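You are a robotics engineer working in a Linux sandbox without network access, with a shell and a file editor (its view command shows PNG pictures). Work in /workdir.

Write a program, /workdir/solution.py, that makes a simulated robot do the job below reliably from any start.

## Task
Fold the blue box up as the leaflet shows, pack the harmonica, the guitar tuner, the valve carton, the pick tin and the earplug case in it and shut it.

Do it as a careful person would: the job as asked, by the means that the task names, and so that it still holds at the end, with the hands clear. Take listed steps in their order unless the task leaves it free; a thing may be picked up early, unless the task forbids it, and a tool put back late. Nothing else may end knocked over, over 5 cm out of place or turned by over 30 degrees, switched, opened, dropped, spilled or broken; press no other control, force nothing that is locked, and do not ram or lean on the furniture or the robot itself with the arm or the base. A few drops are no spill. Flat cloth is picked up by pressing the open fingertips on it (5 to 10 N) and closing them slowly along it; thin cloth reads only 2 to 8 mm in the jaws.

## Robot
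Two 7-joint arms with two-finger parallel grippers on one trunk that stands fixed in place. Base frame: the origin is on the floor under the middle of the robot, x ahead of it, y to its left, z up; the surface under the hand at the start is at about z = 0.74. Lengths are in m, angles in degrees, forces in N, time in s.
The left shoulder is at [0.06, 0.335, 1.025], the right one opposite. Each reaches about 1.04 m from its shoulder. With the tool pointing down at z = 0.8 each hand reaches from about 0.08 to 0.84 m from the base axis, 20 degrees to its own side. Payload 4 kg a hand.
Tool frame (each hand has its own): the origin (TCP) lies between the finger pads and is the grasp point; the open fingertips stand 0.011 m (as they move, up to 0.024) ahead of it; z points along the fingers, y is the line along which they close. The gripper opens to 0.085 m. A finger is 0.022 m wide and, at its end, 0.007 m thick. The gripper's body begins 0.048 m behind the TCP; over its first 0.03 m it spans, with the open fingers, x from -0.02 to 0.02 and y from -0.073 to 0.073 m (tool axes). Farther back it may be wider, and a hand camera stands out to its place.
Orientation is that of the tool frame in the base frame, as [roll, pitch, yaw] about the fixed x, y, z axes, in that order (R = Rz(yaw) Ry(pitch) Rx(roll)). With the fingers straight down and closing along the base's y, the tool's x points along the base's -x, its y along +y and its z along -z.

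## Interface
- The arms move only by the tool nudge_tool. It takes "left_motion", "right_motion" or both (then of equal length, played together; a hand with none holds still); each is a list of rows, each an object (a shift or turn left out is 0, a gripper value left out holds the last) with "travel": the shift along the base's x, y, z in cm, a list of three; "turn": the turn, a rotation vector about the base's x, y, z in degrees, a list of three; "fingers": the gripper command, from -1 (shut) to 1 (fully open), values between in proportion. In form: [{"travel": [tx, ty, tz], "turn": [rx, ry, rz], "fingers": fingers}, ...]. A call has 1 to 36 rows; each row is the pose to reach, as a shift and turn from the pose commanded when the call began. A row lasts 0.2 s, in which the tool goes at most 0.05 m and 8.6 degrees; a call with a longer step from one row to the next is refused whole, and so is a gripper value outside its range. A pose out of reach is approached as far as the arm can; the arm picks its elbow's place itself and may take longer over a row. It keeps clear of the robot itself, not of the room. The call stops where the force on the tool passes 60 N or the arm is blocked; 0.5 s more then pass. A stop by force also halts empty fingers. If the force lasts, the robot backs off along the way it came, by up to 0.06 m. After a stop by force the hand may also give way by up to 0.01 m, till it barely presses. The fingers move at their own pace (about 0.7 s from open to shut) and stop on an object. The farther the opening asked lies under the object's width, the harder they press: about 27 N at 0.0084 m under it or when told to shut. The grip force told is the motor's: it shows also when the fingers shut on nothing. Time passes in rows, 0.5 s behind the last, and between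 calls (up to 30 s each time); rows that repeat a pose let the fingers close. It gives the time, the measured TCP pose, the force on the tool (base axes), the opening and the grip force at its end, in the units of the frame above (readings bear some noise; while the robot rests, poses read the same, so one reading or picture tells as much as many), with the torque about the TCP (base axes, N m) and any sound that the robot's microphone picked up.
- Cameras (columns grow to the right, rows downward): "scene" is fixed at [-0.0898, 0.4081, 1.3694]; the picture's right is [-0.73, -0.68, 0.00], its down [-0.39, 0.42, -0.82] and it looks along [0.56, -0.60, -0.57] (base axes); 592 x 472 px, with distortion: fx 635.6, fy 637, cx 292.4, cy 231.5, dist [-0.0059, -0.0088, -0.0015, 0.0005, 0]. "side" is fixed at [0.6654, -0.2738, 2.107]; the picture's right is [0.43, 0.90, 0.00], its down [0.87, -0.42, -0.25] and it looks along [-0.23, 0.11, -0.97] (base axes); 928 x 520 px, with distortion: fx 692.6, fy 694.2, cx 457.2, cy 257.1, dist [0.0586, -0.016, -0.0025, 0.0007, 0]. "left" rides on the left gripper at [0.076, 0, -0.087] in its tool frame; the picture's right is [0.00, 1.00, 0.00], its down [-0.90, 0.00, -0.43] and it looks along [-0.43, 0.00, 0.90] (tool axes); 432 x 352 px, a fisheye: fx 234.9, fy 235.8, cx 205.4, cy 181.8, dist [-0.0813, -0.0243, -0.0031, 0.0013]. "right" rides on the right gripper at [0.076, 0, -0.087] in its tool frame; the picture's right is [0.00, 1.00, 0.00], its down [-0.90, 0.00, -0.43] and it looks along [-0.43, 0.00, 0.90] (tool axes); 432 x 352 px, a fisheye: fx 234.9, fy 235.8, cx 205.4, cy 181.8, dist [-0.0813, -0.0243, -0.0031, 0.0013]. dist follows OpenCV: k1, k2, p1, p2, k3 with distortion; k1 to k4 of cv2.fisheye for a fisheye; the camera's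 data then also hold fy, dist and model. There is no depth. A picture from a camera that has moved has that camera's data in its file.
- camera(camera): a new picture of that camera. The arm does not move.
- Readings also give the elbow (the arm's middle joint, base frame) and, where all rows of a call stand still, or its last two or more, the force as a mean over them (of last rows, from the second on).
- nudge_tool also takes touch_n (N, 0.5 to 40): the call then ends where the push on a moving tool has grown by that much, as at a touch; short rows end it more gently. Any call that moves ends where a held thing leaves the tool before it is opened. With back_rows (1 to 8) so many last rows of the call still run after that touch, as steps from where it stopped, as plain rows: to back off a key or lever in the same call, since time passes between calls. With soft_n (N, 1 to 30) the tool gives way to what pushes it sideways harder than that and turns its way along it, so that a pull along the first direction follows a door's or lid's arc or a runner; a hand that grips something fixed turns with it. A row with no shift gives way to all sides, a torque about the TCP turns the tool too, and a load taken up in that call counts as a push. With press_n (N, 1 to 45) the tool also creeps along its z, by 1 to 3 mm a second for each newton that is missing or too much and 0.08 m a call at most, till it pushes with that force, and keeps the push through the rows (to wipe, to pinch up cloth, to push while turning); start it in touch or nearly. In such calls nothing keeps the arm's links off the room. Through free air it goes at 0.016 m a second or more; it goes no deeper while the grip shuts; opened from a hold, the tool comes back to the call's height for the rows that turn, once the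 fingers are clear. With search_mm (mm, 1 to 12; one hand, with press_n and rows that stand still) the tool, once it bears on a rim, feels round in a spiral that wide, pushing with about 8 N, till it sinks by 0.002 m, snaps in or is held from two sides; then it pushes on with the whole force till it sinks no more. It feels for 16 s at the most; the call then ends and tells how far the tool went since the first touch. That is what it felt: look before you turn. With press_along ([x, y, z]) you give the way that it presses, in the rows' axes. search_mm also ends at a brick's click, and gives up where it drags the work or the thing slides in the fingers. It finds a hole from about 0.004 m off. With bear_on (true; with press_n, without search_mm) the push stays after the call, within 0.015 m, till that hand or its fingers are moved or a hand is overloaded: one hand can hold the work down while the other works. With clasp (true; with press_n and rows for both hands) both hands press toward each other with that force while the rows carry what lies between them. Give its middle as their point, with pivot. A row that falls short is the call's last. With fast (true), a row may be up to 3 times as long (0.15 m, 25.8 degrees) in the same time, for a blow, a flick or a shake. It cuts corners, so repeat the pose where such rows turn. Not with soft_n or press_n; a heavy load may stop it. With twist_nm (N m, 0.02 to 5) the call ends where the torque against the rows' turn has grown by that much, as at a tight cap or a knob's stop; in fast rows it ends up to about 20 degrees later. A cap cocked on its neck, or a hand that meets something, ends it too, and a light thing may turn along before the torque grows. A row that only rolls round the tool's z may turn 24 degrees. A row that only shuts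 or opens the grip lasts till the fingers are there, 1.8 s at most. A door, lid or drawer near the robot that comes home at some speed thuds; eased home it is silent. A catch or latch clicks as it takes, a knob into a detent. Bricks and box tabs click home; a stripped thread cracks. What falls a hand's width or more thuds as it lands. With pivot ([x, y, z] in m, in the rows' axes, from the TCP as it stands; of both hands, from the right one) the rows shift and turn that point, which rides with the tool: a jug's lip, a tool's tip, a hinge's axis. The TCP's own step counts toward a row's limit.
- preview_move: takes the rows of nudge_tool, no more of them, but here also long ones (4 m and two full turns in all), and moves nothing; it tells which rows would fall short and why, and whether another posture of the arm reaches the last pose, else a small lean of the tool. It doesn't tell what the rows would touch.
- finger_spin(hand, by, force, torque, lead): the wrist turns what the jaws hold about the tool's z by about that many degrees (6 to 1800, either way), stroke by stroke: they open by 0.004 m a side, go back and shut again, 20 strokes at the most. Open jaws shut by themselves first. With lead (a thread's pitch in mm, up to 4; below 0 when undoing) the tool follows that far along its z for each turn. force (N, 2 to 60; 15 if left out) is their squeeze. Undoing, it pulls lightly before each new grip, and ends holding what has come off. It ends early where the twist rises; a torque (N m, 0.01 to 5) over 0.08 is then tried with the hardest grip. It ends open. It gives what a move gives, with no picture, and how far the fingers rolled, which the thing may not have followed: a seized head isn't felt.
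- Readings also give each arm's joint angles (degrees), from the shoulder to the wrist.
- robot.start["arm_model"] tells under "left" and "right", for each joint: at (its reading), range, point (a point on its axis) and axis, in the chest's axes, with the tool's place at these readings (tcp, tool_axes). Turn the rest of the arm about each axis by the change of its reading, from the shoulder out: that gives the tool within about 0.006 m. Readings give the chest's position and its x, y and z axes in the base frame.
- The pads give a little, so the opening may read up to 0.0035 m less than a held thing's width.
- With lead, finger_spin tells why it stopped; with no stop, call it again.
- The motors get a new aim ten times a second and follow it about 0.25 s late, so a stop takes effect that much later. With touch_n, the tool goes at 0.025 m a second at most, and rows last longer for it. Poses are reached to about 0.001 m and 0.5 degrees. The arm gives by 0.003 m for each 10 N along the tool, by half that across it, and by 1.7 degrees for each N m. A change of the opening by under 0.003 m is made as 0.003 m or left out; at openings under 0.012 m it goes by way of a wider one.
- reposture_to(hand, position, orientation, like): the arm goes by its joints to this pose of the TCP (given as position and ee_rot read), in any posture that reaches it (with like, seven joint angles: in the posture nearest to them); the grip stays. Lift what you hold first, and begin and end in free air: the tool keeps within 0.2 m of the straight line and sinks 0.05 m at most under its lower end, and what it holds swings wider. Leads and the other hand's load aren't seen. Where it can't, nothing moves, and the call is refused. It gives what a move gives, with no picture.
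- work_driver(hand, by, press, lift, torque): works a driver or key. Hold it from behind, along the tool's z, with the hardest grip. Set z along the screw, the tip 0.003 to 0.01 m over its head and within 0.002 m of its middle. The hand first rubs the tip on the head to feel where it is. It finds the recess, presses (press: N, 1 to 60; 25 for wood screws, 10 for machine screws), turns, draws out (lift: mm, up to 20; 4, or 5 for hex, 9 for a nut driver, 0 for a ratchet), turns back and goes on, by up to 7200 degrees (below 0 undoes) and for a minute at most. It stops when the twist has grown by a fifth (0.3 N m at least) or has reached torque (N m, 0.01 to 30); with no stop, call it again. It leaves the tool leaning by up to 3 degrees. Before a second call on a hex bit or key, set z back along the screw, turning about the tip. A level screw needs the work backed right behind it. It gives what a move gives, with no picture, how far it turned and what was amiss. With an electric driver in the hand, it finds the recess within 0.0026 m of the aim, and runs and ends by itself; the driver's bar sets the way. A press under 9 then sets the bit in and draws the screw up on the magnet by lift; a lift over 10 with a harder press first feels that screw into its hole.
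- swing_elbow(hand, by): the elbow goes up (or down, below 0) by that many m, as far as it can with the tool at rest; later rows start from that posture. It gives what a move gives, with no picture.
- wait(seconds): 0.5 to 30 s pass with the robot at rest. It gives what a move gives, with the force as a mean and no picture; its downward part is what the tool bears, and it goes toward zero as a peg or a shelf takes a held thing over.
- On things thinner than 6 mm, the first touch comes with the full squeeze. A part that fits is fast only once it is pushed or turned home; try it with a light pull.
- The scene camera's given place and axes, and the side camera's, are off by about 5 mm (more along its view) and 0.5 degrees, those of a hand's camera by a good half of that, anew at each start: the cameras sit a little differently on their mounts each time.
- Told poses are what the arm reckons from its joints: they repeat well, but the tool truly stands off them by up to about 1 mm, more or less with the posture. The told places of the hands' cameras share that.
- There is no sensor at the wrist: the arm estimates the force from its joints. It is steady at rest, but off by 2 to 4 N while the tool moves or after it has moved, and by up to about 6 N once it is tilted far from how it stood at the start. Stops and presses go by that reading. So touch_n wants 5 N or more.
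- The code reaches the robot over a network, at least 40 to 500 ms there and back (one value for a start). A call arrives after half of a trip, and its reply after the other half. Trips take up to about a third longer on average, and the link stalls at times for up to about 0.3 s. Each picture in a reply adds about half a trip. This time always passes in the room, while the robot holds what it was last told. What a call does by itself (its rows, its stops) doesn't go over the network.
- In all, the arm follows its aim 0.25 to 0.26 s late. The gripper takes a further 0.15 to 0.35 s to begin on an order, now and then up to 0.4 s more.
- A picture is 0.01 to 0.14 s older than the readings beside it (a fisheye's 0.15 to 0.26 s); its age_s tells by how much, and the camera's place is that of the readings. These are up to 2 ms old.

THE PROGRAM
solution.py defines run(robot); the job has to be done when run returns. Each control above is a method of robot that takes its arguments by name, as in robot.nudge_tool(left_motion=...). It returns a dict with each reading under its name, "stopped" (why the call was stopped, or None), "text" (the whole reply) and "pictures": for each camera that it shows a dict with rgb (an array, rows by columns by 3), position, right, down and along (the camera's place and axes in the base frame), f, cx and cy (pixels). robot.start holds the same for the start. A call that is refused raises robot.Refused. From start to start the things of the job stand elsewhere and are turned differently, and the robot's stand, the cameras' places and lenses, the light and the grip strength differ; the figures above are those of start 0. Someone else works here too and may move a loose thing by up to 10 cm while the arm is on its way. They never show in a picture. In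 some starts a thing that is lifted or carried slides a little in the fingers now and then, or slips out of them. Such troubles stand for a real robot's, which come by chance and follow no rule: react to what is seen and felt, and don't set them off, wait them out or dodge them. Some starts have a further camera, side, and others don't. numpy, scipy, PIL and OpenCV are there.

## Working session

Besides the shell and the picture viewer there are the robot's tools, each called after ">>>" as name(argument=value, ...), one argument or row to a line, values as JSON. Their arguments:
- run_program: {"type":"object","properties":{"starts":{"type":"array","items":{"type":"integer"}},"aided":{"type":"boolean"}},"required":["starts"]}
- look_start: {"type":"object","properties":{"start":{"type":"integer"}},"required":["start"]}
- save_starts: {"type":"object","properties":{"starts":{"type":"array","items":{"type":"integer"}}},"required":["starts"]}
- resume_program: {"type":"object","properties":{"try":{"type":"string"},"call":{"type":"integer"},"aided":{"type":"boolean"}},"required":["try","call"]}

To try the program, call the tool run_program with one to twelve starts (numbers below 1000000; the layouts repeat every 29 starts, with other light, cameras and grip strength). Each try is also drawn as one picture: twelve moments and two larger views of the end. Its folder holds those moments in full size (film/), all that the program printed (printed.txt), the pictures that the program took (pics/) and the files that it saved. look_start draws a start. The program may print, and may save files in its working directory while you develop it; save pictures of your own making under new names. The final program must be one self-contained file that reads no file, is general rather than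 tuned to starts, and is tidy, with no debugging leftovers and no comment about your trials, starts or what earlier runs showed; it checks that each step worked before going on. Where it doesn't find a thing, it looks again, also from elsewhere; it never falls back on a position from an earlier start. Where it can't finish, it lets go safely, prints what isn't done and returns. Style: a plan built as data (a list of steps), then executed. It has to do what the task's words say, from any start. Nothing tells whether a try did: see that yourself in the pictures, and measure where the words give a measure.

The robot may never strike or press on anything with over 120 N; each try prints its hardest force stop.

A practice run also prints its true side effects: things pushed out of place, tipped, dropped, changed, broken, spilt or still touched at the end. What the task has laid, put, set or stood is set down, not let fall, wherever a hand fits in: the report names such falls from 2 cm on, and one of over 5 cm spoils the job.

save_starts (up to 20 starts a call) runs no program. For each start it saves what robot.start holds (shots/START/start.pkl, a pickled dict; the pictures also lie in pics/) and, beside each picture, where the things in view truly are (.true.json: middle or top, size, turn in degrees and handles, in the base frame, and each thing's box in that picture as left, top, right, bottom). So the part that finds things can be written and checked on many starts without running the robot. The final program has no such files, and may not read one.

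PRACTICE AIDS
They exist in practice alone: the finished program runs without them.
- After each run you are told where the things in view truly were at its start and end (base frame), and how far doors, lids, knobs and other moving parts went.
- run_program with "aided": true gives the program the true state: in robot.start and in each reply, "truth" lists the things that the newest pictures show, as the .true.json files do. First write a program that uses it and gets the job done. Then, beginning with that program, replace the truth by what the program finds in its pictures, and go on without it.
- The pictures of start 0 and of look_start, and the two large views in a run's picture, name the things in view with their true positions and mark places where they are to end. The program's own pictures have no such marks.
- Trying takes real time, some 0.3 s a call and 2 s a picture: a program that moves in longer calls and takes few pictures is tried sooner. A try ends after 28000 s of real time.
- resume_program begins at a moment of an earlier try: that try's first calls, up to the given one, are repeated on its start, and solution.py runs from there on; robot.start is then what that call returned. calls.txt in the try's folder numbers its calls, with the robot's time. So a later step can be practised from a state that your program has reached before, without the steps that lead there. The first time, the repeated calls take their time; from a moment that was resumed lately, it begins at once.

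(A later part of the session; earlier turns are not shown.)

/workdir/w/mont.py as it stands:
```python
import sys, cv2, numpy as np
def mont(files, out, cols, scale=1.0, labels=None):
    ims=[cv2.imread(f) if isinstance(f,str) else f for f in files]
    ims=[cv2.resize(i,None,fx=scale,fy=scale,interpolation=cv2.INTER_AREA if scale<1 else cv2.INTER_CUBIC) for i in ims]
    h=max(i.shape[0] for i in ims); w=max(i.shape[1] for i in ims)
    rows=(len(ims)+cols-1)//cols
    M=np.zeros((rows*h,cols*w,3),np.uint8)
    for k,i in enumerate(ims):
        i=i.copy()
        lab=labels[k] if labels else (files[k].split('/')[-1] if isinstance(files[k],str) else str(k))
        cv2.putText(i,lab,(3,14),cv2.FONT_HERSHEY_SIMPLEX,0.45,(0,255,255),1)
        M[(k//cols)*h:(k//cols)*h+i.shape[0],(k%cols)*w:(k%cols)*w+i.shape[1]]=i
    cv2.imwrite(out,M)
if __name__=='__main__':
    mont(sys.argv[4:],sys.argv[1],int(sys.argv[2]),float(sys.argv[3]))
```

```bash
cd /workdir && cat > w/tr.py <<'EOF'
import json,pickle,numpy as np
def truth(i):
    T={}
    for c in ['scene','side','left','right']:
        try:
            for t in json.load(open(f'/workdir/shots/{i}/pics/000_{c}.true.json'))['things']: T[t['name']]=t
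        except FileNotFoundError: pass
    return T
def start(i): return pickle.load(open(f'/workdir/shots/{i}/start.pkl','rb'))
EOF
cd w; python3 - <<'EOF'
from tr import *
names=set()
for i in range(29):
    T=truth(i); s=start(i); names|=set(T)
    b=T['blue box']; l=T.get('box leaflet',{'centre':[0,0],'yaw':0})
    print(i,'box',b['centre'],b['size'],b['yaw'],'leaf',l['centre'][:2],l['yaw'], 'L',np.round(s['left_position'],2),'R',np.round(s['right_position'],2), s['chest position'][2], list(s['pictures']))
print(sorted(names))
for i in range(29):
    T=truth(i)
    print(i,' '.join(f"{n[:4]}:{T[n]['centre'][:2]}{int(T[n]['yaw'])}" for n in ['harmonica','guitar tuner','valve carton','pick tin','earplug case'] if n in T))
print({n:{tuple(truth(i)[n]['size']) for i in range(29) if n in truth(i)} for n in ['harmonica','guitar tuner','valve carton','pick tin','earplug case','blue box inside']})
EOF
```

```text
0 box [0.476, -0.194, 0.741] [0.193, 0.163, 0.003] 161.0 leaf [0.752, -0.189] -95.0 L [0.51 0.19 1.01] R [ 0.48 -0.25  1.02] 1.0247 ['scene', 'right', 'left', 'side']
1 box [0.434, -0.176, 0.741] [0.193, 0.163, 0.003] -176.0 leaf [0, 0] 0 L [0.54 0.37 1.02] R [ 0.45 -0.11  1.05] 1.025 ['scene', 'right', 'left', 'side']
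2 box [0.366, -0.24, 0.741] [0.193, 0.163, 0.003] -179.0 leaf [0.788, -0.244] -83.0 L [0.51 0.19 1.02] R [ 0.52 -0.16  1.01] 1.0247 ['scene', 'right', 'left', 'side']
3 box [0.61, -0.157, 0.741] [0.193, 0.163, 0.003] 175.0 leaf [0, 0] 0 L [0.52 0.34 1.01] R [ 0.52 -0.16  0.98] 1.0248 ['scene', 'right', 'left', 'side']
4 box [0.447, -0.155, 0.741] [0.193, 0.163, 0.003] 160.0 leaf [0.779, -0.057] -73.0 L [0.55 0.3  0.99] R [ 0.53 -0.11  1.  ] 1.0247 ['scene', 'right', 'left', 'side']
5 box [0.45, -0.14, 0.741] [0.193, 0.163, 0.003] 160.0 leaf [0, 0] 0 L [0.57 0.27 0.97] R [ 0.51 -0.18  1.03] 1.0249 ['scene', 'right', 'left', 'side']
6 box [0.417, -0.085, 0.741] [0.193, 0.163, 0.003] -177.0 leaf [0, 0] 0 L [0.54 0.32 0.97] R [ 0.46 -0.05  0.98] 1.0247 ['scene', 'right', 'left', 'side']
7 box [0.51, -0.109, 0.741] [0.193, 0.163, 0.003] 179.0 leaf [0, 0] 0 L [0.5  0.37 1.  ] R [ 0.52 -0.15  1.04] 1.0249 ['scene', 'right', 'left', 'side']
8 box [0.446, -0.095, 0.741] [0.193, 0.163, 0.003] 169.0 leaf [0.744, -0.053] -96.0 L [0.45 0.3  1.04] R [ 0.53 -0.13  1.02] 1.0248 ['scene', 'right', 'left', 'side']
9 box [0.423, -0.178, 0.741] [0.193, 0.163, 0.003] 154.0 leaf [0.806, -0.188] -77.0 L [0.48 0.35 1.04] R [ 0.54 -0.09  0.99] 1.0248 ['scene', 'right', 'left', 'side']
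10 box [0.567, -0.096, 0.741] [0.193, 0.163, 0.003] -180.0 leaf [0, 0] 0 L [0.46 0.29 1.05] R [ 0.44 -0.12  1.04] 1.0247 ['scene', 'right', 'left', 'side']
11 box [0.478, -0.213, 0.741] [0.193, 0.163, 0.003] -172.0 leaf [0, 0] 0 L [0.49 0.23 1.06] R [ 0.5  -0.22  0.98] 1.0247 ['scene', 'right', 'left', 'side']
12 box [0.462, -0.189, 0.741] [0.193, 0.163, 0.003] 168.0 leaf [0, 0] 0 L [0.52 0.33 1.  ] R [ 0.44 -0.14  1.07] 1.0248 ['scene', 'right', 'left', 'side']
13 box [0.442, -0.162, 0.741] [0.193, 0.163, 0.003] 171.0 leaf [0, 0] 0 L [0.47 0.28 1.02] R [ 0.45 -0.1   1.03] 1.0247 ['scene', 'right', 'left', 'side']
14 box [0.398, -0.215, 0.741] [0.193, 0.163, 0.003] -155.0 leaf [0, 0] 0 L [0.49 0.23 1.02] R [ 0.43 -0.16  1.08] 1.0247 ['scene', 'right', 'left', 'side']
15 box [0.429, -0.157, 0.741] [0.193, 0.163, 0.003] -167.0 leaf [0, 0] 0 L [0.47 0.27 1.06] R [ 0.46 -0.06  0.99] 1.0249 ['scene', 'right', 'left', 'side']
16 box [0.452, -0.141, 0.741] [0.193, 0.163, 0.003] 175.0 leaf [0, 0] 0 L [0.5  0.37 0.99] R [ 0.44 -0.13  1.05] 1.0249 ['scene', 'right', 'left', 'side']
17 box [0.524, -0.175, 0.741] [0.193, 0.163, 0.003] 172.0 leaf [0, 0] 0 L [0.52 0.35 1.01] R [ 0.45 -0.09  1.04] 1.0249 ['scene', 'right', 'left', 'side']
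18 box [0.597, -0.159, 0.741] [0.193, 0.163, 0.003] -174.0 leaf [0, 0] 0 L [0.5  0.2  1.02] R [ 0.52 -0.16  1.  ] 1.0249 ['scene', 'right', 'left', 'side']
19 box [0.561, -0.227, 0.741] [0.193, 0.163, 0.003] 177.0 leaf [0, 0] 0 L [0.5  0.23 1.03] R [ 0.49 -0.24  1.04] 1.0249 ['scene', 'right', 'left', 'side']
20 box [0.378, -0.122, 0.741] [0.193, 0.163, 0.003] -176.0 leaf [0.702, -0.166] -106.0 L [0.56 0.48 1.  ] R [ 0.53 -0.1   0.99] 1.0249 ['scene', 'right', 'left', 'side']
21 box [0.458, -0.254, 0.741] [0.193, 0.163, 0.003] 163.0 leaf [0, 0] 0 L [0.42 0.18 1.07] R [ 0.47 -0.28  1.04] 1.0249 ['scene', 'right', 'left', 'side']
22 box [0.453, -0.257, 0.741] [0.193, 0.163, 0.003] 175.0 leaf [0, 0] 0 L [0.49 0.23 1.01] R [ 0.48 -0.25  1.05] 1.0249 ['scene', 'right', 'left', 'side']
23 box [0.452, -0.159, 0.741] [0.193, 0.163, 0.003] 175.0 leaf [0, 0] 0 L [0.53 0.35 0.97] R [ 0.38 -0.03  1.04] 1.0247 ['scene', 'right', 'left', 'side']
24 box [0.558, -0.347, 0.741] [0.193, 0.163, 0.003] 166.0 leaf [0, 0] 0 L [0.44 0.13 1.05] R [ 0.46 -0.28  1.07] 1.0249 ['scene', 'right', 'left', 'side']
25 box [0.556, -0.241, 0.741] [0.193, 0.163, 0.003] -165.0 leaf [0, 0] 0 L [0.42 0.18 1.07] R [ 0.48 -0.25  1.07] 1.0248 ['scene', 'right', 'left', 'side']
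26 box [0.381, -0.305, 0.741] [0.193, 0.163, 0.003] -171.0 leaf [0.708, -0.335] -94.0 L [0.54 0.09 1.01] R [ 0.44 -0.32  1.08] 1.0248 ['scene', 'right', 'left', 'side']
27 box [0.391, -0.111, 0.741] [0.193, 0.163, 0.003] -168.0 leaf [0, 0] 0 L [0.48 0.4  1.06] R [ 0.38 -0.    1.03] 1.0248 ['scene', 'right', 'left', 'side']
28 box [0.481, -0.095, 0.741] [0.193, 0.163, 0.003] -178.0 leaf [0, 0] 0 L [0.5  0.32 1.06] R [ 0.52 -0.16  1.01] 1.0248 ['scene', 'right', 'left', 'side']
['blue box', 'blue box back wall', 'blue box front wall', 'blue box inner wall', 'blue box inside', 'blue box left back ear', 'blue box left front ear', 'blue box left lid wing', 'blue box left side', 'blue box lid', 'blue box right back ear', 'blue box right front ear', 'blue box right lid wing', 'blue box right side', 'blue box wall top', 'box leaflet', 'card tray', 'earplug case', 'folded orange t-shirt', 'guitar tuner', 'harmonica', 'orange t-shirt', 'pick tin', 'valve carton']
0 harm:[0.475, 0.194]-141 guit:[0.574, 0.054]-70 valv:[0.4, 0.049]-171 pick:[0.271, -0.041]-9 earp:[0.495, 0.074]32
1 harm:[0.406, 0.305]7 guit:[0.484, 0.14]-130 valv:[0.27, 0.057]-149 pick:[0.391, 0.123]-12 earp:[0.267, 0.257]-154
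2 harm:[0.328, 0.112]65 guit:[0.623, 0.138]108 valv:[0.494, 0.063]-23 pick:[0.389, 0.008]167 earp:[0.436, 0.181]136
3 harm:[0.468, 0.066]-134 guit:[0.621, 0.099]-128 valv:[0.402, 0.2]-173 pick:[0.712, 0.118]87 earp:[0.521, 0.247]170
4 harm:[0.464, 0.22]-112 guit:[0.714, 0.23]-170 valv:[0.425, 0.341]114 pick:[0.356, 0.138]169 earp:[0.643, 0.299]-119
5 harm:[0.352, 0.144]111 guit:[0.634, 0.181]-34 valv:[0.553, 0.195]-82 pick:[0.392, 0.251]-125 earp:[0.487, 0.146]44
6 harm:[0.444, 0.328]-118 guit:[0.537, 0.329]120 valv:[0.466, 0.191]-62 pick:[0.55, 0.139]91 earp:[0.689, 0.13]-82
7 harm:[0.398, 0.235]78 guit:[0.597, 0.263]-50 valv:[0.359, 0.084]120 pick:[0.495, 0.231]20 earp:[0.514, 0.144]36
8 harm:[0.327, 0.153]-54 guit:[0.558, 0.131]-160 valv:[0.397, 0.346]-73 pick:[0.507, 0.279]-93 earp:[0.414, 0.251]3
9 harm:[0.334, 0.234]53 guit:[0.436, 0.252]101 valv:[0.459, 0.086]12 pick:[0.557, 0.087]-94 earp:[0.513, 0.181]91
10 harm:[0.477, 0.17]128 guit:[0.68, 0.346]-63 valv:[0.598, 0.288]56 pick:[0.709, 0.237]76 earp:[0.512, 0.311]-42
11 harm:[0.437, 0.082]-44 guit:[0.562, 0.113]-98 valv:[0.672, 0.093]95 pick:[0.61, 0.215]142 earp:[0.49, 0.196]-110
12 harm:[0.353, 0.102]-70 guit:[0.584, 0.086]-11 valv:[0.462, 0.259]-59 pick:[0.493, 0.107]121 earp:[0.339, 0.341]-156
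13 harm:[0.631, 0.104]159 guit:[0.524, 0.186]63 valv:[0.574, 0.324]-36 pick:[0.414, 0.341]-168 earp:[0.323, 0.21]84
14 harm:[0.313, 0.054]176 guit:[0.578, 0.118]-63 valv:[0.429, 0.05]146 pick:[0.517, 0.024]87 earp:[0.384, 0.274]-109
15 harm:[0.366, 0.258]119 guit:[0.539, 0.185]169 valv:[0.5, 0.083]87 pick:[0.645, 0.105]-171 earp:[0.508, 0.301]-174
16 harm:[0.365, 0.084]-163 guit:[0.367, 0.184]153 valv:[0.613, 0.078]-66 pick:[0.542, 0.18]6 earp:[0.411, 0.296]-144
17 harm:[0.729, 0.127]-72 guit:[0.643, 0.092]-102 valv:[0.462, 0.356]-144 pick:[0.46, 0.219]-109 earp:[0.564, 0.316]-141
18 harm:[0.409, 0.067]-107 guit:[0.695, 0.081]-40 valv:[0.571, 0.193]35 pick:[0.498, 0.092]106 earp:[0.464, 0.256]116
19 harm:[0.466, 0.181]99 guit:[0.763, 0.099]64 valv:[0.596, 0.031]146 pick:[0.578, 0.184]-24 earp:[0.736, 0.009]-159
20 harm:[0.367, 0.153]164 guit:[0.503, 0.256]122 valv:[0.512, 0.111]33 pick:[0.296, 0.363]67 earp:[0.305, 0.284]-142
21 harm:[0.556, 0.066]99 guit:[0.514, 0.241]-6 valv:[0.662, 0.128]-169 pick:[0.361, 0.028]97 earp:[0.458, 0.158]145
22 harm:[0.378, 0.079]-73 guit:[0.644, 0.092]117 valv:[0.44, 0.073]94 pick:[0.54, 0.102]133 earp:[0.53, 0.232]-167
23 harm:[0.322, 0.332]81 guit:[0.58, 0.219]155 valv:[0.518, 0.32]83 pick:[0.595, 0.106]-135 earp:[0.503, 0.138]-108
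24 harm:[0.445, -0.094]64 guit:[0.681, -0.041]-62 valv:[0.569, 0.078]134 pick:[0.744, 0.072]3 earp:[0.456, 0.049]-134
25 harm:[0.392, 0.136]-92 guit:[0.634, 0.142]51 valv:[0.462, 0.092]86 pick:[0.428, 0.243]-34 earp:[0.482, 0.009]126
26 harm:[0.321, 0.132]-74 guit:[0.528, 0.109]-165 valv:[0.343, -0.004]127 pick:[0.487, 0.008]79 earp:[0.431, 0.124]-39
27 harm:[0.368, 0.267]109 guit:[0.296, 0.154]138 valv:[0.401, 0.158]-5 pick:[0.407, 0.397]98 earp:[0.57, 0.326]-95
28 harm:[0.415, 0.168]52 guit:[0.657, 0.069]173 valv:[0.474, 0.293]-112 pick:[0.51, 0.186]114 earp:[0.678, 0.173]-119
{'harmonica': {(0.102, 0.028, 0.019)}, 'guitar tuner': {(0.07, 0.036, 0.017)}, 'valve carton': {(0.07, 0.025, 0.025)}, 'pick tin': {(0.059, 0.041, 0.018)}, 'earplug case': {(0.048, 0.034, 0.019)}, 'blue box inside': {(0.166, 0.126)}}
```

```bash
cd /workdir/w; python3 - <<'EOF'
from tr import *
from collections import defaultdict
D=defaultdict(list)
for i in range(29):
    T=truth(i); b=T['blue box']; c=np.array(b['centre'])
    # yaw from long baseline
    if 'blue box lid' in T:
        d=np.array(T['blue box lid']['centre'])-c; yaw=np.arctan2(d[1],d[0])-np.pi/2
    else: yaw=np.radians(b['yaw'])
    R=np.array([[np.cos(yaw),-np.sin(yaw),0],[np.sin(yaw),np.cos(yaw),0],[0,0,1]])
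    for n,t in T.items():
        if n.startswith('blue box') and 'pivot' in t:
            D[n].append(np.r_[(np.array(t['centre'])-c)@R*1000,(np.array(t['pivot'])-c)@R*1000,np.array(t['axis'])@R,t['now'],t['shut_open'],((np.array(t['handles'][0])-c)@R*1000 if 'handles' in t else [0,0,0])])
        if n=='blue box inside': D[n].append((np.array(t['top'])-c)@R*1000)
np.set_printoptions(precision=1,suppress=True,linewidth=200)
for n,v in D.items(): print(n.ljust(28),len(v),np.mean(v,0),np.std(v,0).max().round(2))
for i in range(29):
    T=truth(i)
    for n in ['card tray','folded orange t-shirt','orange t-shirt']:
        if n in T and i<8: print(i,T[n])
EOF
python3 - <<'EOF'
import cv2,numpy as np,sys
sys.path.insert(0,'/workdir/w')
from mont import *
mont([f'/workdir/shots/{i}/pics/000_right.png' for i in range(0,6)],'/workdir/w/c.png',3,1.4,[str(i) for i in range(0,12)])
EOF
```

```text
blue box inside              29 [0.  1.8 2. ] 0.43
blue box back wall           23 [  0.2 108.4   0.    0.1  81.8   0.    1.   -0.    0.    0.   90.    0.    0.    0.    0. ] 0.72
blue box left side           24 [-123.2    0.2    0.   -96.6    0.1    0.     0.     1.     0.     0.    90.     0.     0.     0.     0. ] 0.71
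blue box left back ear       14 [-122.9  107.5    0.  -123.6   78.3    0.     1.     0.     0.     0.    90.     0.  -112.3  130.3    0. ] 0.78
blue box right side          21 [123.2  -0.    0.   96.6   0.    0.   -0.   -1.    0.    0.   90.    0.    0.    0.    0. ] 0.7
blue box front wall          29 [   0.1 -108.2    0.    -0.1  -81.6    0.    -1.    -0.     0.     0.    90.     0.     0.     0.     0. ] 0.65
blue box right back ear      13 [123.1 107.5   0.  124.1  78.    0.    1.   -0.    0.    0.   90.    0.  119.  130.3   0. ] 0.84
blue box lid                 4 [  0.  211.4   0.    0.1 134.8   0.    1.    0.    0.    0.   90.    0.    0.    0.    0. ] 0.41
blue box left front ear      19 [-123.1 -107.5    0.  -123.8  -78.     0.    -1.    -0.     0.     0.    90.     0.  -112.4 -130.1    0. ] 0.63
blue box wall top            25 [  -0.2 -138.     0.    -0.1 -134.6    0.    -1.     0.     0.     0.    90.     0.     0.     0.     0. ] 0.77
blue box inner wall          19 [  -0.2 -167.3    0.    -0.1 -141.4    0.    -1.     0.     0.     0.    90.     0.    -0.1 -185.6    0. ] 0.91
blue box right front ear     15 [ 122.8 -107.6    0.   123.8  -78.1    0.    -1.    -0.     0.     0.    90.     0.   118.6 -130.3    0. ] 0.77
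blue box left lid wing       2 [-112.9  214.8    0.   -92.3  211.4    0.    -0.     1.     0.     0.    90.     0.  -129.4  227.2    0. ] 0.41
blue box right lid wing      3 [111.6 215.3   0.   91.5 211.7   0.    0.   -1.    0.    0.   90.    0.  128.9 227.3   0. ] 1.33
1 {'name': 'card tray', 'centre': [0.615, 0.455, 0.762], 'size': [0.24, 0.21, 0.045], 'yaw': -90.0, 'tilt': 0, 'foot_top_z': [0.74, 0.785], 'box': [361, 163, 424, 245]}
1 {'name': 'folded orange t-shirt', 'centre': [0.373, 0.495, 0.75], 'size': [0.189, 0.229, 0.021], 'yaw': -91.0, 'tilt': 0, 'foot_top_z': [0.738, 0.762], 'box': [379, 63, 422, 161]}
1 {'name': 'orange t-shirt', 'centre': [0.615, 0.445, 0.778], 'corners': [[0.52, 0.454, 0.746], [0.67, 0.364, 0.747], [0.71, 0.413, 0.78], [0.583, 0.553, 0.747]], 'top_z': 0.857, 'own_corners': [[0.603, 0.426, 0.745], [0.612, 0.477, 0.746], [0.585, 0.533, 0.745], [0.676, 0.395, 0.745]], 'lies_open': 0.18, 'neck': [0.608, 0.47, 0.813], 'box': [375, 172, 418, 242]}
2 {'name': 'orange t-shirt', 'centre': [0.665, 0.395, 0.778], 'corners': [[0.57, 0.404, 0.746], [0.72, 0.314, 0.747], [0.76, 0.363, 0.78], [0.633, 0.503, 0.747]], 'top_z': 0.857, 'own_corners': [[0.653, 0.376, 0.745], [0.662, 0.427, 0.746], [0.635, 0.483, 0.745], [0.726, 0.345, 0.745]], 'lies_open': 0.18, 'neck': [0.658, 0.42, 0.813], 'box': [383, 169, 425, 245]}
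3 {'name': 'folded orange t-shirt', 'centre': [0.523, 0.445, 0.75], 'size': [0.189, 0.229, 0.021], 'yaw': -91.0, 'tilt': 0, 'foot_top_z': [0.738, 0.762], 'box': [397, 98, 430, 194]}
5 {'name': 'card tray', 'centre': [0.665, 0.455, 0.762], 'size': [0.24, 0.21, 0.045], 'yaw': -90.0, 'tilt': 0, 'foot_top_z': [0.74, 0.785], 'box': [380, 162, 432, 242]}
5 {'name': 'folded orange t-shirt', 'centre': [0.413, 0.49, 0.771], 'size': [0.189, 0.229, 0.021], 'yaw': -89.0, 'tilt': 0, 'foot_top_z': [0.761, 0.782], 'box': [400, 77, 432, 162]}
5 {'name': 'orange t-shirt', 'centre': [0.665, 0.445, 0.778], 'corners': [[0.57, 0.454, 0.746], [0.72, 0.364, 0.747], [0.76, 0.413, 0.78], [0.633, 0.553, 0.747]], 'top_z': 0.857, 'own_corners': [[0.653, 0.426, 0.745], [0.662, 0.477, 0.746], [0.635, 0.533, 0.745], [0.726, 0.395, 0.745]], 'lies_open': 0.18, 'neck': [0.658, 0.47, 0.813], 'box': [393, 171, 428, 239]}
7 {'name': 'folded orange t-shirt', 'centre': [0.473, 0.545, 0.75], 'size': [0.189, 0.229, 0.021], 'yaw': -91.0, 'tilt': 0, 'foot_top_z': [0.738, 0.762], 'box': [397, 81, 432, 171]}
7 {'name': 'orange t-shirt', 'centre': [0.715, 0.495, 0.778], 'corners': [[0.62, 0.504, 0.746], [0.77, 0.414, 0.747], [0.81, 0.463, 0.78], [0.683, 0.603, 0.747]], 'top_z': 0.857, 'own_corners': [[0.703, 0.476, 0.745], [0.712, 0.527, 0.746], [0.685, 0.583, 0.745], [0.776, 0.445, 0.745]], 'lies_open': 0.18, 'neck': [0.708, 0.52, 0.813], 'box': [390, 183, 426, 246]}
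```

View /workdir/w/c.png

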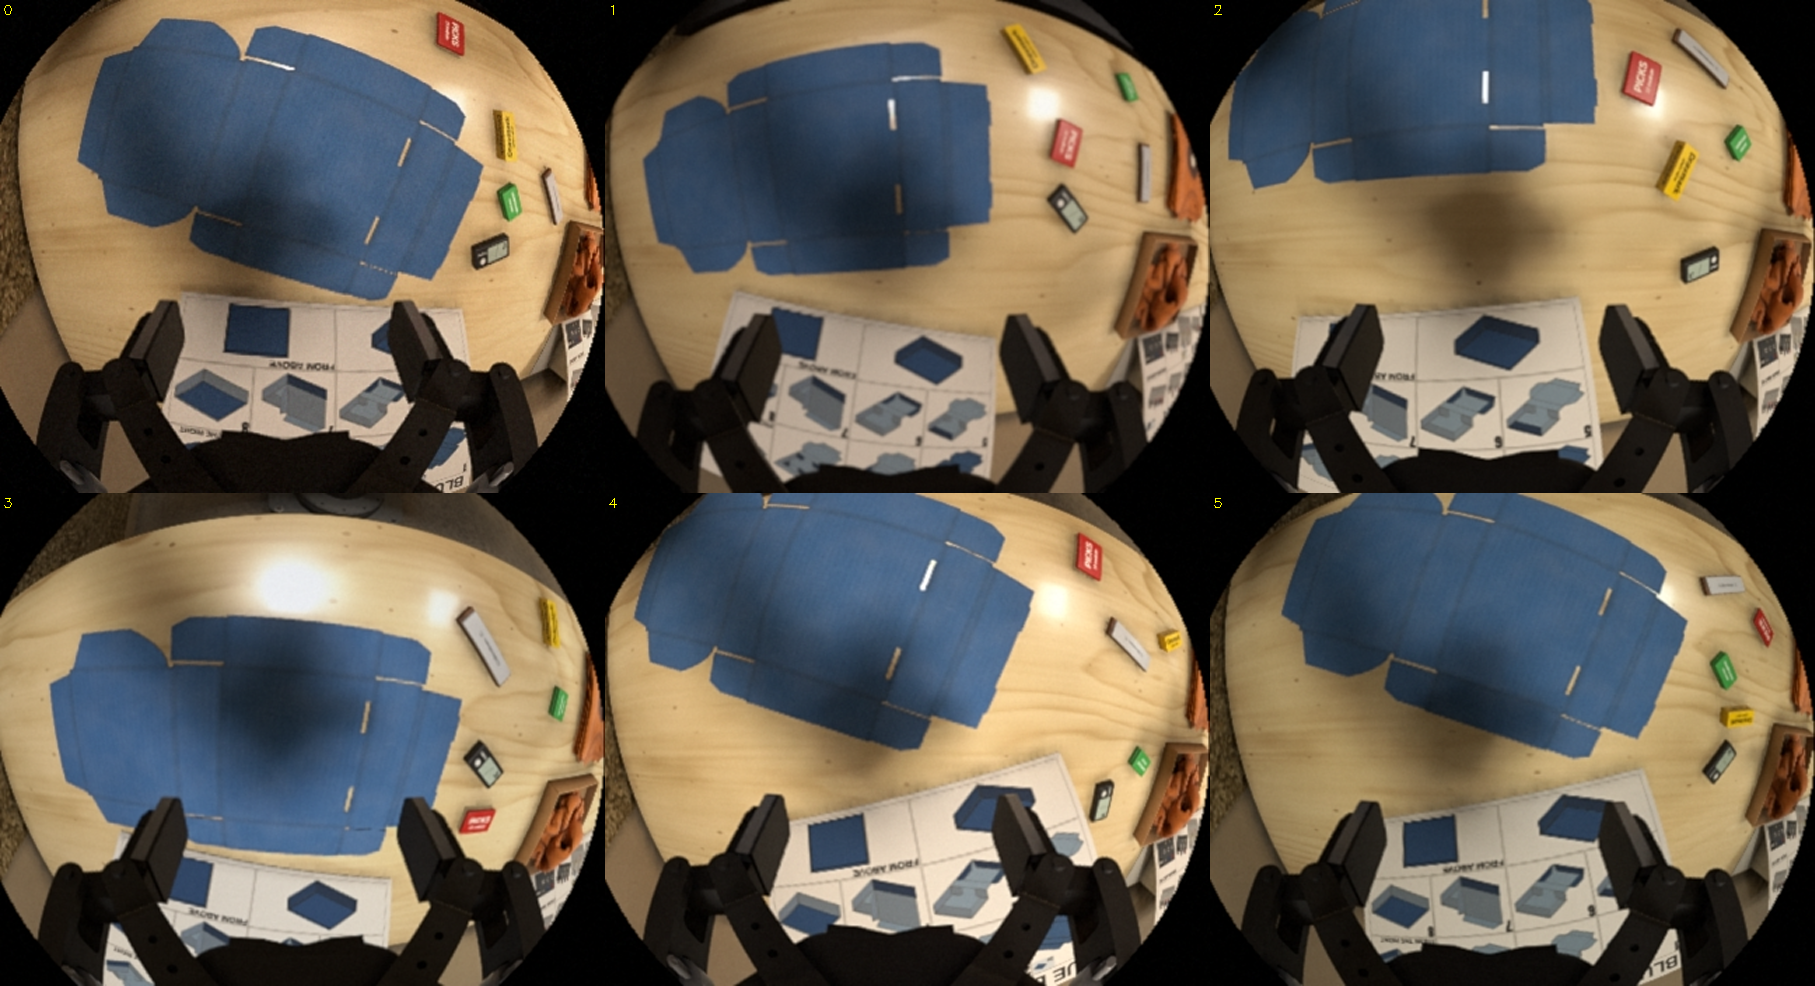

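```bash
cd /workdir && cat > solution.py <<'EOF'
import numpy as np, time, os, sys
from scipy.spatial.transform import Rotation as Rot
def run(robot):
    print(os.getcwd(), os.path.exists('/workdir/w/tr.py'), [m for m in dir(robot) if not m.startswith('_')])
    s=robot.start
    P={h:np.array(s[h+'_position']) for h in ('left','right')}
    R={h:Rot.from_euler('xyz',s[h+'_ee_rot'],degrees=True) for h in P}
    def go(h,p,r,f=None):
        d=np.array(p)-P[h]; w=(r*R[h].inv()).as_rotvec(degrees=True)
        n=int(max(np.linalg.norm(d)/0.04,np.linalg.norm(w)/8,1))+1
        rows=[{'travel':list(d*100*k/n),'turn':list(w*k/n)} for k in range(1,n+1)]
        if f is not None: rows[0]['fingers']=f
        t=time.time()
        o=robot.nudge_tool(**{h+'_motion':rows})
        print(o['text'],list(o['pictures']),time.time()-t)
        P[h]=np.array(p); R[h]=r
        return o
    D=Rot.from_euler('xyz',[180,0,180],degrees=True)
    tilt=lambda a: Rot.from_euler('y',a,degrees=True)*D
    go('right',[0.55,-0.19,0.95],tilt(-40))
    robot.camera(camera='right')
    go('right',[0.60,-0.12,0.90],tilt(-45))
    robot.camera(camera='right')
    go('right',[0.60,-0.26,0.90],tilt(-45))
    robot.camera(camera='right')
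    go('right',[0.50,-0.26,0.95],tilt(0))
    for p in ([0.50,-0.08,0.84],[0.48,-0.2,0.84],[0.44,-0.32,0.84],[0.40,-0.45,0.84]):
        go('right',p,tilt(15))
        o=robot.camera(camera='right')
    print(o['text'])
    o=robot.preview_move(right_motion=[{'travel':[0,0,-5],'turn':[60,0,0]}])
    print(o)
EOF
```

```text
(no output)
```

>>> run_program(
  starts=[0],
  aided=true,
)

```text
start 0: the program ran to its end; ended at 18 s after 16 calls; force stops 0; side effects: none; picture: runs/003_start0/film.png
truly, at the start (base frame, m): blue box middle [0.476, -0.194, 0.741], turned 161.0 degrees; harmonica middle [0.475, 0.194, 0.749], turned -141.0 degrees; blue box inside top [0.475, -0.196, 0.743], turned 161.0 degrees; guitar tuner middle [0.574, 0.054, 0.748], turned -70.0 degrees; valve carton middle [0.4, 0.049, 0.752], turned -171.0 degrees; pick tin middle [0.271, -0.041, 0.749], turned -9.0 degrees; earplug case middle [0.495, 0.074, 0.749], turned 32.0 degrees; blue box back wall middle [0.441, -0.297, 0.741], turned to -0.0 degrees (shut 90.0, open 0.0); blue box left side middle [0.592, -0.233, 0.741], turned to 0.0 degrees (shut 90.0, open 0.0); blue box left back ear middle [0.558, -0.335, 0.741], turned to 0.0 degrees (shut 90.0, open 0.0); blue box right side middle [0.359, -0.155, 0.741], turned to 0.0 degrees (shut 90.0, open 0.0); blue box front wall middle [0.51, -0.091, 0.741], turned to -0.0 degrees (shut 90.0, open 0.0); blue box right back ear middle [0.325, -0.256, 0.741], turned to 0.0 degrees (shut 90.0, open 0.0); blue box lid middle [0.408, -0.394, 0.741], turned to 0.0 degrees (shut 90.0, open 0.0); box leaflet middle [0.752, -0.189, 0.873], turned -95.0 degrees; blue box left front ear middle [0.627, -0.131,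 0.741], turned to -0.0 degrees (shut 90.0, open 0.0)
truly, at the end (base frame, m): blue box middle [0.476, -0.194, 0.741], turned 161.0 degrees; harmonica middle [0.475, 0.194, 0.749], turned -141.0 degrees; blue box inside top [0.475, -0.196, 0.743], turned 161.0 degrees; guitar tuner middle [0.574, 0.054, 0.748], turned -70.0 degrees; valve carton middle [0.4, 0.049, 0.752], turned -171.0 degrees; pick tin middle [0.271, -0.041, 0.749], turned -9.0 degrees; earplug case middle [0.495, 0.074, 0.749], turned 32.0 degrees; blue box lid flap middle [0.376, -0.487, 0.741], turned to 0.0 degrees (shut 90.0, open 0.0); blue box lid middle [0.408, -0.394, 0.741], turned to 0.0 degrees (shut 90.0, open 0.0); blue box left lid wing middle [0.513, -0.433, 0.741], turned to 0.0 degrees (shut 90.0, open 0.0); blue box right lid wing middle [0.3, -0.361, 0.741], turned to 0.0 degrees (shut 90.0, open 0.0); blue box back wall middle [0.441, -0.297, 0.741], turned to -0.0 degrees (shut 90.0, open 0.0); blue box left back ear middle [0.558, -0.335, 0.741], turned to 0.0 degrees (shut 90.0, open 0.0); blue box right back ear middle [0.325, -0.256, 0.741], turned to 0.0 degrees (shut 90.0, open 0.0); blue box left side middle [0.592, -0.233, 0.741], turned to 0.0 degrees (shut 90.0, open 0.0); blue box right side middle [0.359, -0.155, 0.741], turned to 0.0 degrees (shut 90.0, open 0.0)
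truly, parts that move: blue box back wall turns from 90 (shut) to 0 (open) degrees: -0 at the start, -0 to -0 on the way, -0 at the end; blue box left side turns from 90 (shut) to 0 (open) degrees: 0 at the start, 0 to 0 on the way, 0 at the end; blue box left back ear turns from 90 (shut) to 0 (open) degrees: 0 at the start, 0 to 0 on the way, 0 at the end; blue box right side turns from 90 (shut) to 0 (open) degrees: 0 at the start, 0 to 0 on the way, 0 at the end; blue box front wall turns from 90 (shut) to 0 (open) degrees: -0 at the start, -0 to -0 on the way, -0 at the end; blue box right back ear turns from 90 (shut) to 0 (open) degrees: 0 at the start, 0 to 0 on the way, 0 at the end; blue box lid turns from 90 (shut) to 0 (open) degrees: 0 at the start, 0 to 0 on the way, 0 at the end; blue box left front ear turns from 90 (shut) to 0 (open) degrees: -0 at the start, -0 to -0 on the way, -0 at the end
e', 'top': [0.475, -0.196, 0.743], 'size': [0.166, 0.126], 'yaw': 161.0}, {'name': 'guitar tuner', 'centre': [0.574, 0.054, 0.748], 'size': [0.07, 0.036, 0.017], 'yaw': -70.0, 'tilt': 0, 'foot_top_z': [0.74, 0.757]}, {'name': 'valve carton', 'centre': [0.4, 0.049, 0.752], 'size': [0.07, 0.025, 0.025], 'yaw': -171.0, 'tilt': 0, 'foot_top_z': [0.74, 0.765]}, {'name': 'pick tin', 'centre': [0.271, -0.041, 0.749], 'size': [0.059, 0.041, 0.018], 'yaw': -9.0, 'tilt': 0, 'foot_top_z': [0.74, 0.758]}, {'name': 'earplug case', 'centre': [0.495, 0.074, 0.749], 'size': [0.048, 0.034, 0.019], 'yaw': 32.0, 'tilt': 0, 'foot_top_z': [0.74, 0.759]}, {'name': 'blue box lid flap', 'centre': [0.376, -0.487, 0.741], 'handles': [[0.372, -0.501, 0.741]], 'moves': 'turns', 'axis': [-0.95, 0.32, 0.0], 'pivot': [0.384, -0.466, 0.741], 'now': 0.0, 'shut_open': [90.0, 0.0]}, {'name': 'blue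 box lid', 'centre': [0.408, -0.394, 0.741], 'moves': 'turns', 'axis': [-0.95, 0.32, 0.0], 'pivot': [0.432, -0.321, 0.741], 'now': 0.0, 'shut_open': [90.0, 0.0]}, {'name': 'blue box left lid wing', 'centre': [0.513, -0.433, 0.741], 'handles': [[0.525, -0.45, 0.741]], 'moves': 'turns', 'axis': [-0.32, -0.95, 0.0], 'pivot': [0.495, -0.424, 0.741], 'now': 0.0, 'shut_open': [90.0, 0.0]}, {'name': 'blue box right lid wing', 'centre': [0.3, -0.361, 0.741], 'handles': [[0.281, -0.368, 0.741]], 'moves': 'turns', 'axis': [0.32, 0.95, 0.0], 'pivot': [0.321, -0.365, 0.741], 'now': 0.0, 'shut_open': [90.0, 0.0]}, {'name': 'blue box back wall', 'centre': [0.441, -0.297, 0.741], 'moves': 'turns', 'axis': [-0.95, 0.32, 0.0], 'pivot': [0.449, -0.271, 0.741], 'now': -0.0, 'shut_open': [90.0, 0.0]}, {'name': 'blue box left back ear', 'centre': [0.558, -0.335, 0.741], 'handles': [[0.54, -0.353, 0.741]], 'moves': 'turns', 'axis': [-0.95, 0.32, 0.0], 'pivot': [0.568, -0.308, 0.741], 'now': 0.0, 'shut_open': [90.0, 0.0]}, {'name': 'blue box right back ear', 'centre': [0.325, -0.256, 0.741], 'handles': [[0.321, -0.279, 0.741]], 'moves': 'turns', 'axis': [-0.95, 0.32, 0.0], 'pivot': [0.333, -0.228, 0.741], 'now': 0.0, 'shut_open': [90.0, 0.0]}, {'name': 'blue box left side', 'centre': [0.592, -0.233, 0.741], 'moves': 'turns', 'axis': [-0.32, -0.95, 0.0], 'pivot': [0.567, -0.225, 0.741], 'now': 0.0, 'shut_open': [90.0, 0.0]}, {'name': 'blue box right side', 'centre': [0.359, -0.155, 0.741], 'moves': 'turns', 'axis': [0.32, 0.95, 0.0], 'pivot': [0.384, -0.163, 0.741], 'now': 0.0, 'shut_open': [90.0, 0.0]}], 'pictures': {}}
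```

```bash
cd /workdir/runs/003_start0; ls . pics film; cut -c1-400 printed.txt | head -60; cat calls.txt | cut -c1-200; tail -c 9000 printed.txt | head -c 1500
```

```text
.:
calls.txt
film
film.png
pics
printed.txt
solution.py

film:
00_0s.png
01_0s.png
02_7s.png
03_7s.png
04_7s.png
05_13s.png
06_13s.png
07_18s.png
08_18s.png
09_18s.png
10_18s.png
11_18s.png

pics:
000_left.json
000_left.png
000_right.json
000_right.png
000_scene.json
000_scene.png
000_side.json
000_side.png
002_right.json
002_right.png
004_right.json
004_right.png
007_right.json
007_right.png
011_right.json
011_right.png
013_right.json
013_right.png
015_right.json
015_right.png
018_right.json
018_right.png
/workdir/runs/003_start0 True ['Refused', 'start']
t: 2.3
left_position: [0.5105, 0.1852, 1.0143]
left_ee_rot: [-180.0, -0.1, -179.9]
left_force: [0.0, 1.0, 0.9]
left_ft_torque: [-0.16, 0.02, -0.03]
left_grip_width: 0.0853
left_gripper_force: 0.1
left_joint angles: [-4.4, 28.3, -35.6, 80.8, 16.5, 76.3, 148.1]
left_elbow: [0.2551, 0.3519, 1.397]
right_position: [0.55, -0.1893, 0.9503]
right_ee_rot: [-179.8, 39.8, -179.9]
right_force: [-1.0, -2.6, -1.4]
right_ft_torque: [0.12, -0.39, 0.23]
right_grip_width: 0.0853
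right_gripper_force: 0.0
right_joint angles: [14.7, 17.5, -13.6, 122.5, 81.5, 21.0, 79.7]
right_elbow: [0.1821, -0.304, 1.427]
right joints allow a turn about the tool's z of: [360.0, -90.0]
chest position: [0.0, -0.0, 1.0247]
chest axes: [[1.0, 0.0, 0.0], [0.0, 1.0, 0.0], [0.0, 0.0, 1.0]] [] 2.2646989822387695
t: 4.5
left_position: [0.5104, 0.1852, 1.0143]
left_ee_rot: [-180.0, -0.1, -179.9]
left_force: [-0.8, 0.2, 1.7]
left_ft_torque: [0.01, -0.09, -0.05]
left_grip_width: 0.0853
left_gripper_force: 0.1
left_joint angles: [-4.5, 28.2, -35.6, 80.8, 16.5, 76.3, 148.1]
left_elbow: [0.2551, 0.3519, 1.397]
right_position: [0.6002, -0.1206, 0.9012]
right_ee_rot: [179.6, 45.0, 179.7]
right_force: [-2.5, -3.3, -0.7]
right_ft_torque: [0.16, -0.53, 0.42]
right_grip_width: 0.0853
right_gripper_force: 0.1
right_joint angles: [22.9, 31.8, -13.7, 116.6, 106.8, 30.3, 49.9]
right_elbow: [0.266, -0.2489, 1.383]
right joints allow a turn about the tool's z of: [240.0, -200.0]
chest position: [0.0, -0.0, 1.0247]
chest axes: [[1.0, 0.0, 0.0], [0.0, 1.0, 0.0], [0.0, 0.0, 1.0]] [] 1.9222538471221924
t: 6.7
left_position: [0.5104, 0.1852, 1.0142]
left_ee_rot: [-180.0, -0.1, -179.9]
left_force: [-0.4, -0.3, 1.3]
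left_ft_torque: [0.05, -0.05, -0.03]
left_grip_width: 0.0853
left_gripper_force: 0.1
left_joint angles: [-4.5, 28.3, -35.6, 80.8, 16.5, 76.3, 148.1]
left_elbow: [0.2551, 0.3519, 1.397]
right_position: [0.6001, -0.2593, 0.8993]
right_ee_rot: [179.6, 44.9, 179.7]
right_force: [-2.6, -2.5, -1.2]
right_ft_torque: [0.19, -0.52, 0.43]
right_grip_width: 0.0853
right_gripper_force: 0.1
right_joint angles: [-2.2, 28.5, -18.9, 126.3, 138.1, 24.8, 35.0]
right_elbow: [0.258, -0.3432, 1.3961]
right joints allow a turn about the tool's z of: [280.0, -180.0]
chest position: [0.0, -0.0, 1.0247]
1 2.3 s nudge_tool
2 2.4 s camera
3 4.5 s nudge_tool
4 4.5 s camera
5 6.7 s nudge_tool
6 6.8 s camera
7 10.2 s nudge_tool
8 12.7 s nudge_tool
9 12.8 s camera
10 14.9 s nudge_tool
11 15.0 s camera
12 16.5 s nudge_tool
13 16.6 s camera
14 18.0 s nudge_tool
15 18.1 s camera
16 18.2 s preview_move
pper_force: 0.1
left_joint angles: [-4.4, 28.3, -35.6, 80.8, 16.5, 76.3, 148.1]
left_elbow: [0.2551, 0.3519, 1.397]
right_position: [0.55, -0.1893, 0.9503]
right_ee_rot: [-179.8, 39.8, -179.9]
right_force: [-1.0, -2.6, -1.4]
right_ft_torque: [0.12, -0.39, 0.23]
right_grip_width: 0.0853
right_gripper_force: 0.0
right_joint angles: [14.7, 17.5, -13.6, 122.5, 81.5, 21.0, 79.7]
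right_elbow: [0.1821, -0.304, 1.427]
right joints allow a turn about the tool's z of: [360.0, -90.0]
chest position: [0.0, -0.0, 1.0247]
chest axes: [[1.0, 0.0, 0.0], [0.0, 1.0, 0.0], [0.0, 0.0, 1.0]] [] 2.2646989822387695
t: 4.5
left_position: [0.5104, 0.1852, 1.0143]
left_ee_rot: [-180.0, -0.1, -179.9]
left_force: [-0.8, 0.2, 1.7]
left_ft_torque: [0.01, -0.09, -0.05]
left_grip_width: 0.0853
left_gripper_force: 0.1
left_joint angles: [-4.5, 28.2, -35.6, 80.8, 16.5, 76.3, 148.1]
left_elbow: [0.2551, 0.3519, 1.397]
right_position: [0.6002, -0.1206, 0.9012]
right_ee_rot: [179.6, 45.0, 179.7]
right_force: [-2.5, -3.3, -0.7]
right_ft_torque: [0.16, -0.53, 0.42]
right_grip_width: 0.0853
right_gripper_force: 0.1
right_joint angles: [22.9, 31.8, -13.7, 116.6, 106.8, 30.3, 49.9]
right_elbow: [0.266, -0.2489, 1.383]
right joints allow a turn about the tool's z of: [240.0, -200.0]
chest position: [0.0, -0.0, 1.0247]
chest axes: [[1.0, 0.0, 0.0], [0.0, 1.0, 0.0], [0.0, 0.0, 1.0]] [] 1.9222538471221924
t: 6.7
left_position: [0.5104, 0.1852, 1.0142]
left_ee_rot: [-180.0, -0.1, -179.9]
left_force: [-0.4, -0.3, 1.3]
left
```

View /workdir/runs/003_start0/film.png

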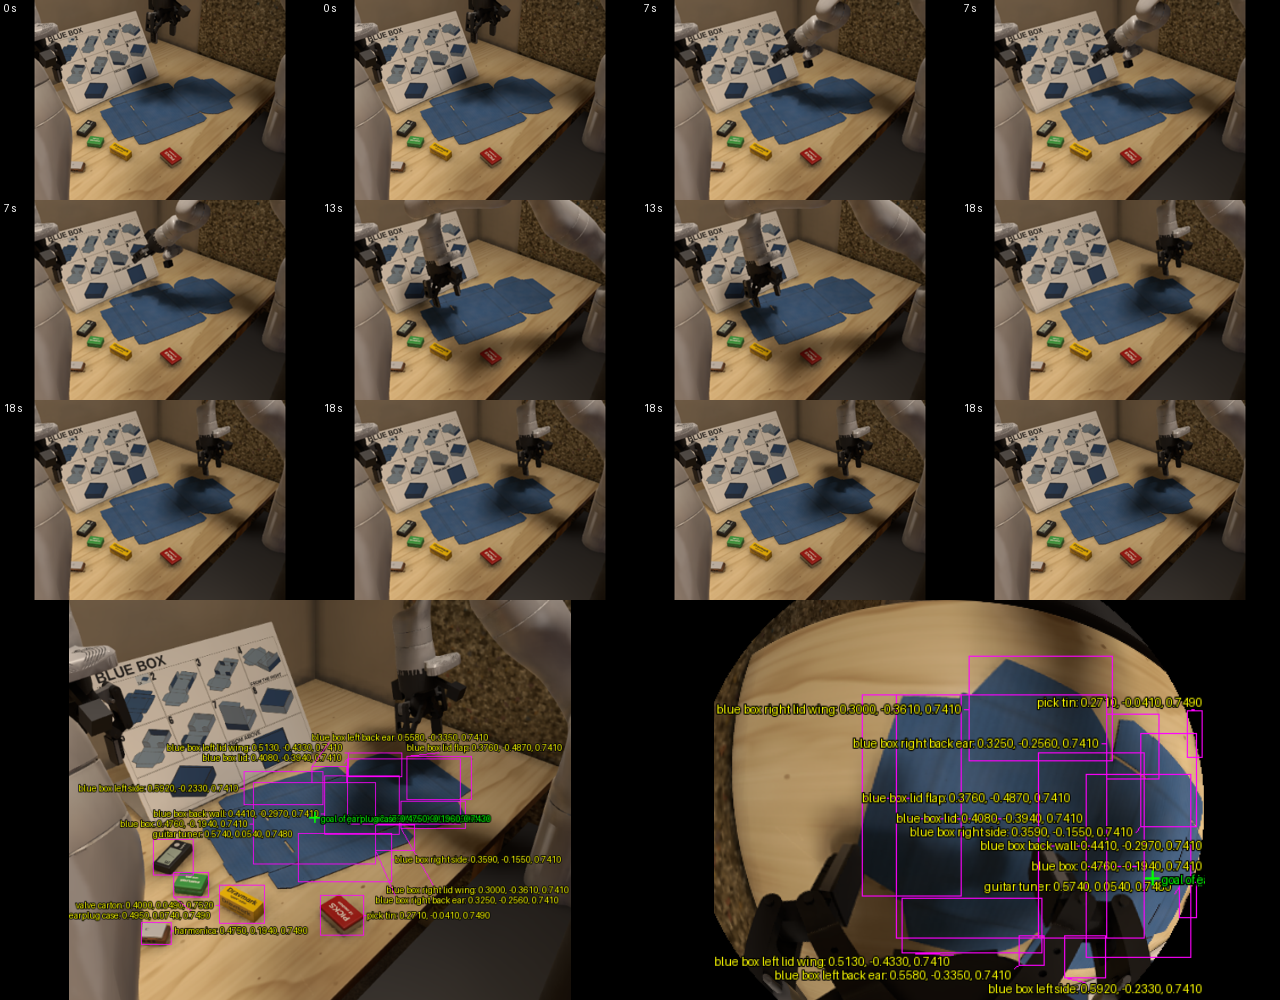

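```bash
cd /workdir/w; cat > cam.py <<'EOF'
import json, cv2, numpy as np
def load(path):
    c=json.load(open(path.replace('.png','.json')))
    c={k:(np.array(v) if isinstance(v,list) else v) for k,v in c.items()}
    c['rgb']=cv2.imread(path)[:,:,::-1].copy()
    return c
def project(c,P):
    P=np.asarray(P,float); d=P-c['position']
    x=d@c['right']; y=d@c['down']; z=d@c['along']
    k=c.get('dist'); 
    if c.get('model')=='fisheye':
        r=np.hypot(x,y); th=np.arctan2(r,z); t2=th*th
        s=th*(1+t2*(k[0]+t2*(k[1]+t2*(k[2]+t2*k[3]))))/np.maximum(r,1e-9)
        u,v=x*s,y*s; ok=th<1.25
    else:
        ok=z>0.01; z=np.maximum(z,0.01); a,b=x/z,y/z; r2=a*a+b*b
        if k is None: k=np.zeros(5)
        s=1+r2*(k[0]+r2*(k[1]+r2*k[4]))
        u=a*s+2*k[2]*a*b+k[3]*(r2+2*a*a); v=b*s+k[2]*(r2+2*b*b)+2*k[3]*a*b; ok&=r2<1.5
    return np.stack([u*c['f']+c['cx'],v*c.get('fy',c['f'])+c['cy']],-1),ok
def ortho(c,o,ex,ey,xr,yr,res):
    xs=np.arange(xr[0],xr[1],res); ys=np.arange(yr[1],yr[0],-res)
    P=np.asarray(o)+xs[None,:,None]*np.asarray(ex)+ys[:,None,None]*np.asarray(ey)
    uv,ok=project(c,P); uv[~ok]=-10
    return cv2.remap(c['rgb'],uv[...,0].astype('f4'),uv[...,1].astype('f4'),cv2.INTER_CUBIC)
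def persp(c,f=500,w=900,h=700,flip=False):
    s=-1 if flip else 1
    return ortho(c,c['position']+c['along'],s*c['right'],-s*c['down'],(-w/2/f,w/2/f),(-h/2/f,h/2/f),1/f)
EOF
python3 - <<'EOF'
from cam import *; from mont import *
d='/workdir/runs/003_start0/pics/'
mont([persp(load(d+f'{n}_right.png'),600,950,900,True)[:,:,::-1] for n in ['004','007']],'a.png',2)
from tr import *
yaw=np.radians(161.2); ex=np.array([np.cos(yaw),np.sin(yaw),0]); ey=np.array([-np.sin(yaw),np.cos(yaw),0])
mont([ortho(load(d+f'{n}_right.png'),[0.4757,-0.194,0.743],ex,ey,(-0.17,0.17),(-0.22,0.34),0.0007)[:,:,::-1] for n in ['000','011','015','018']],'b.png',4)
EOF
```

```text
(no output)
```

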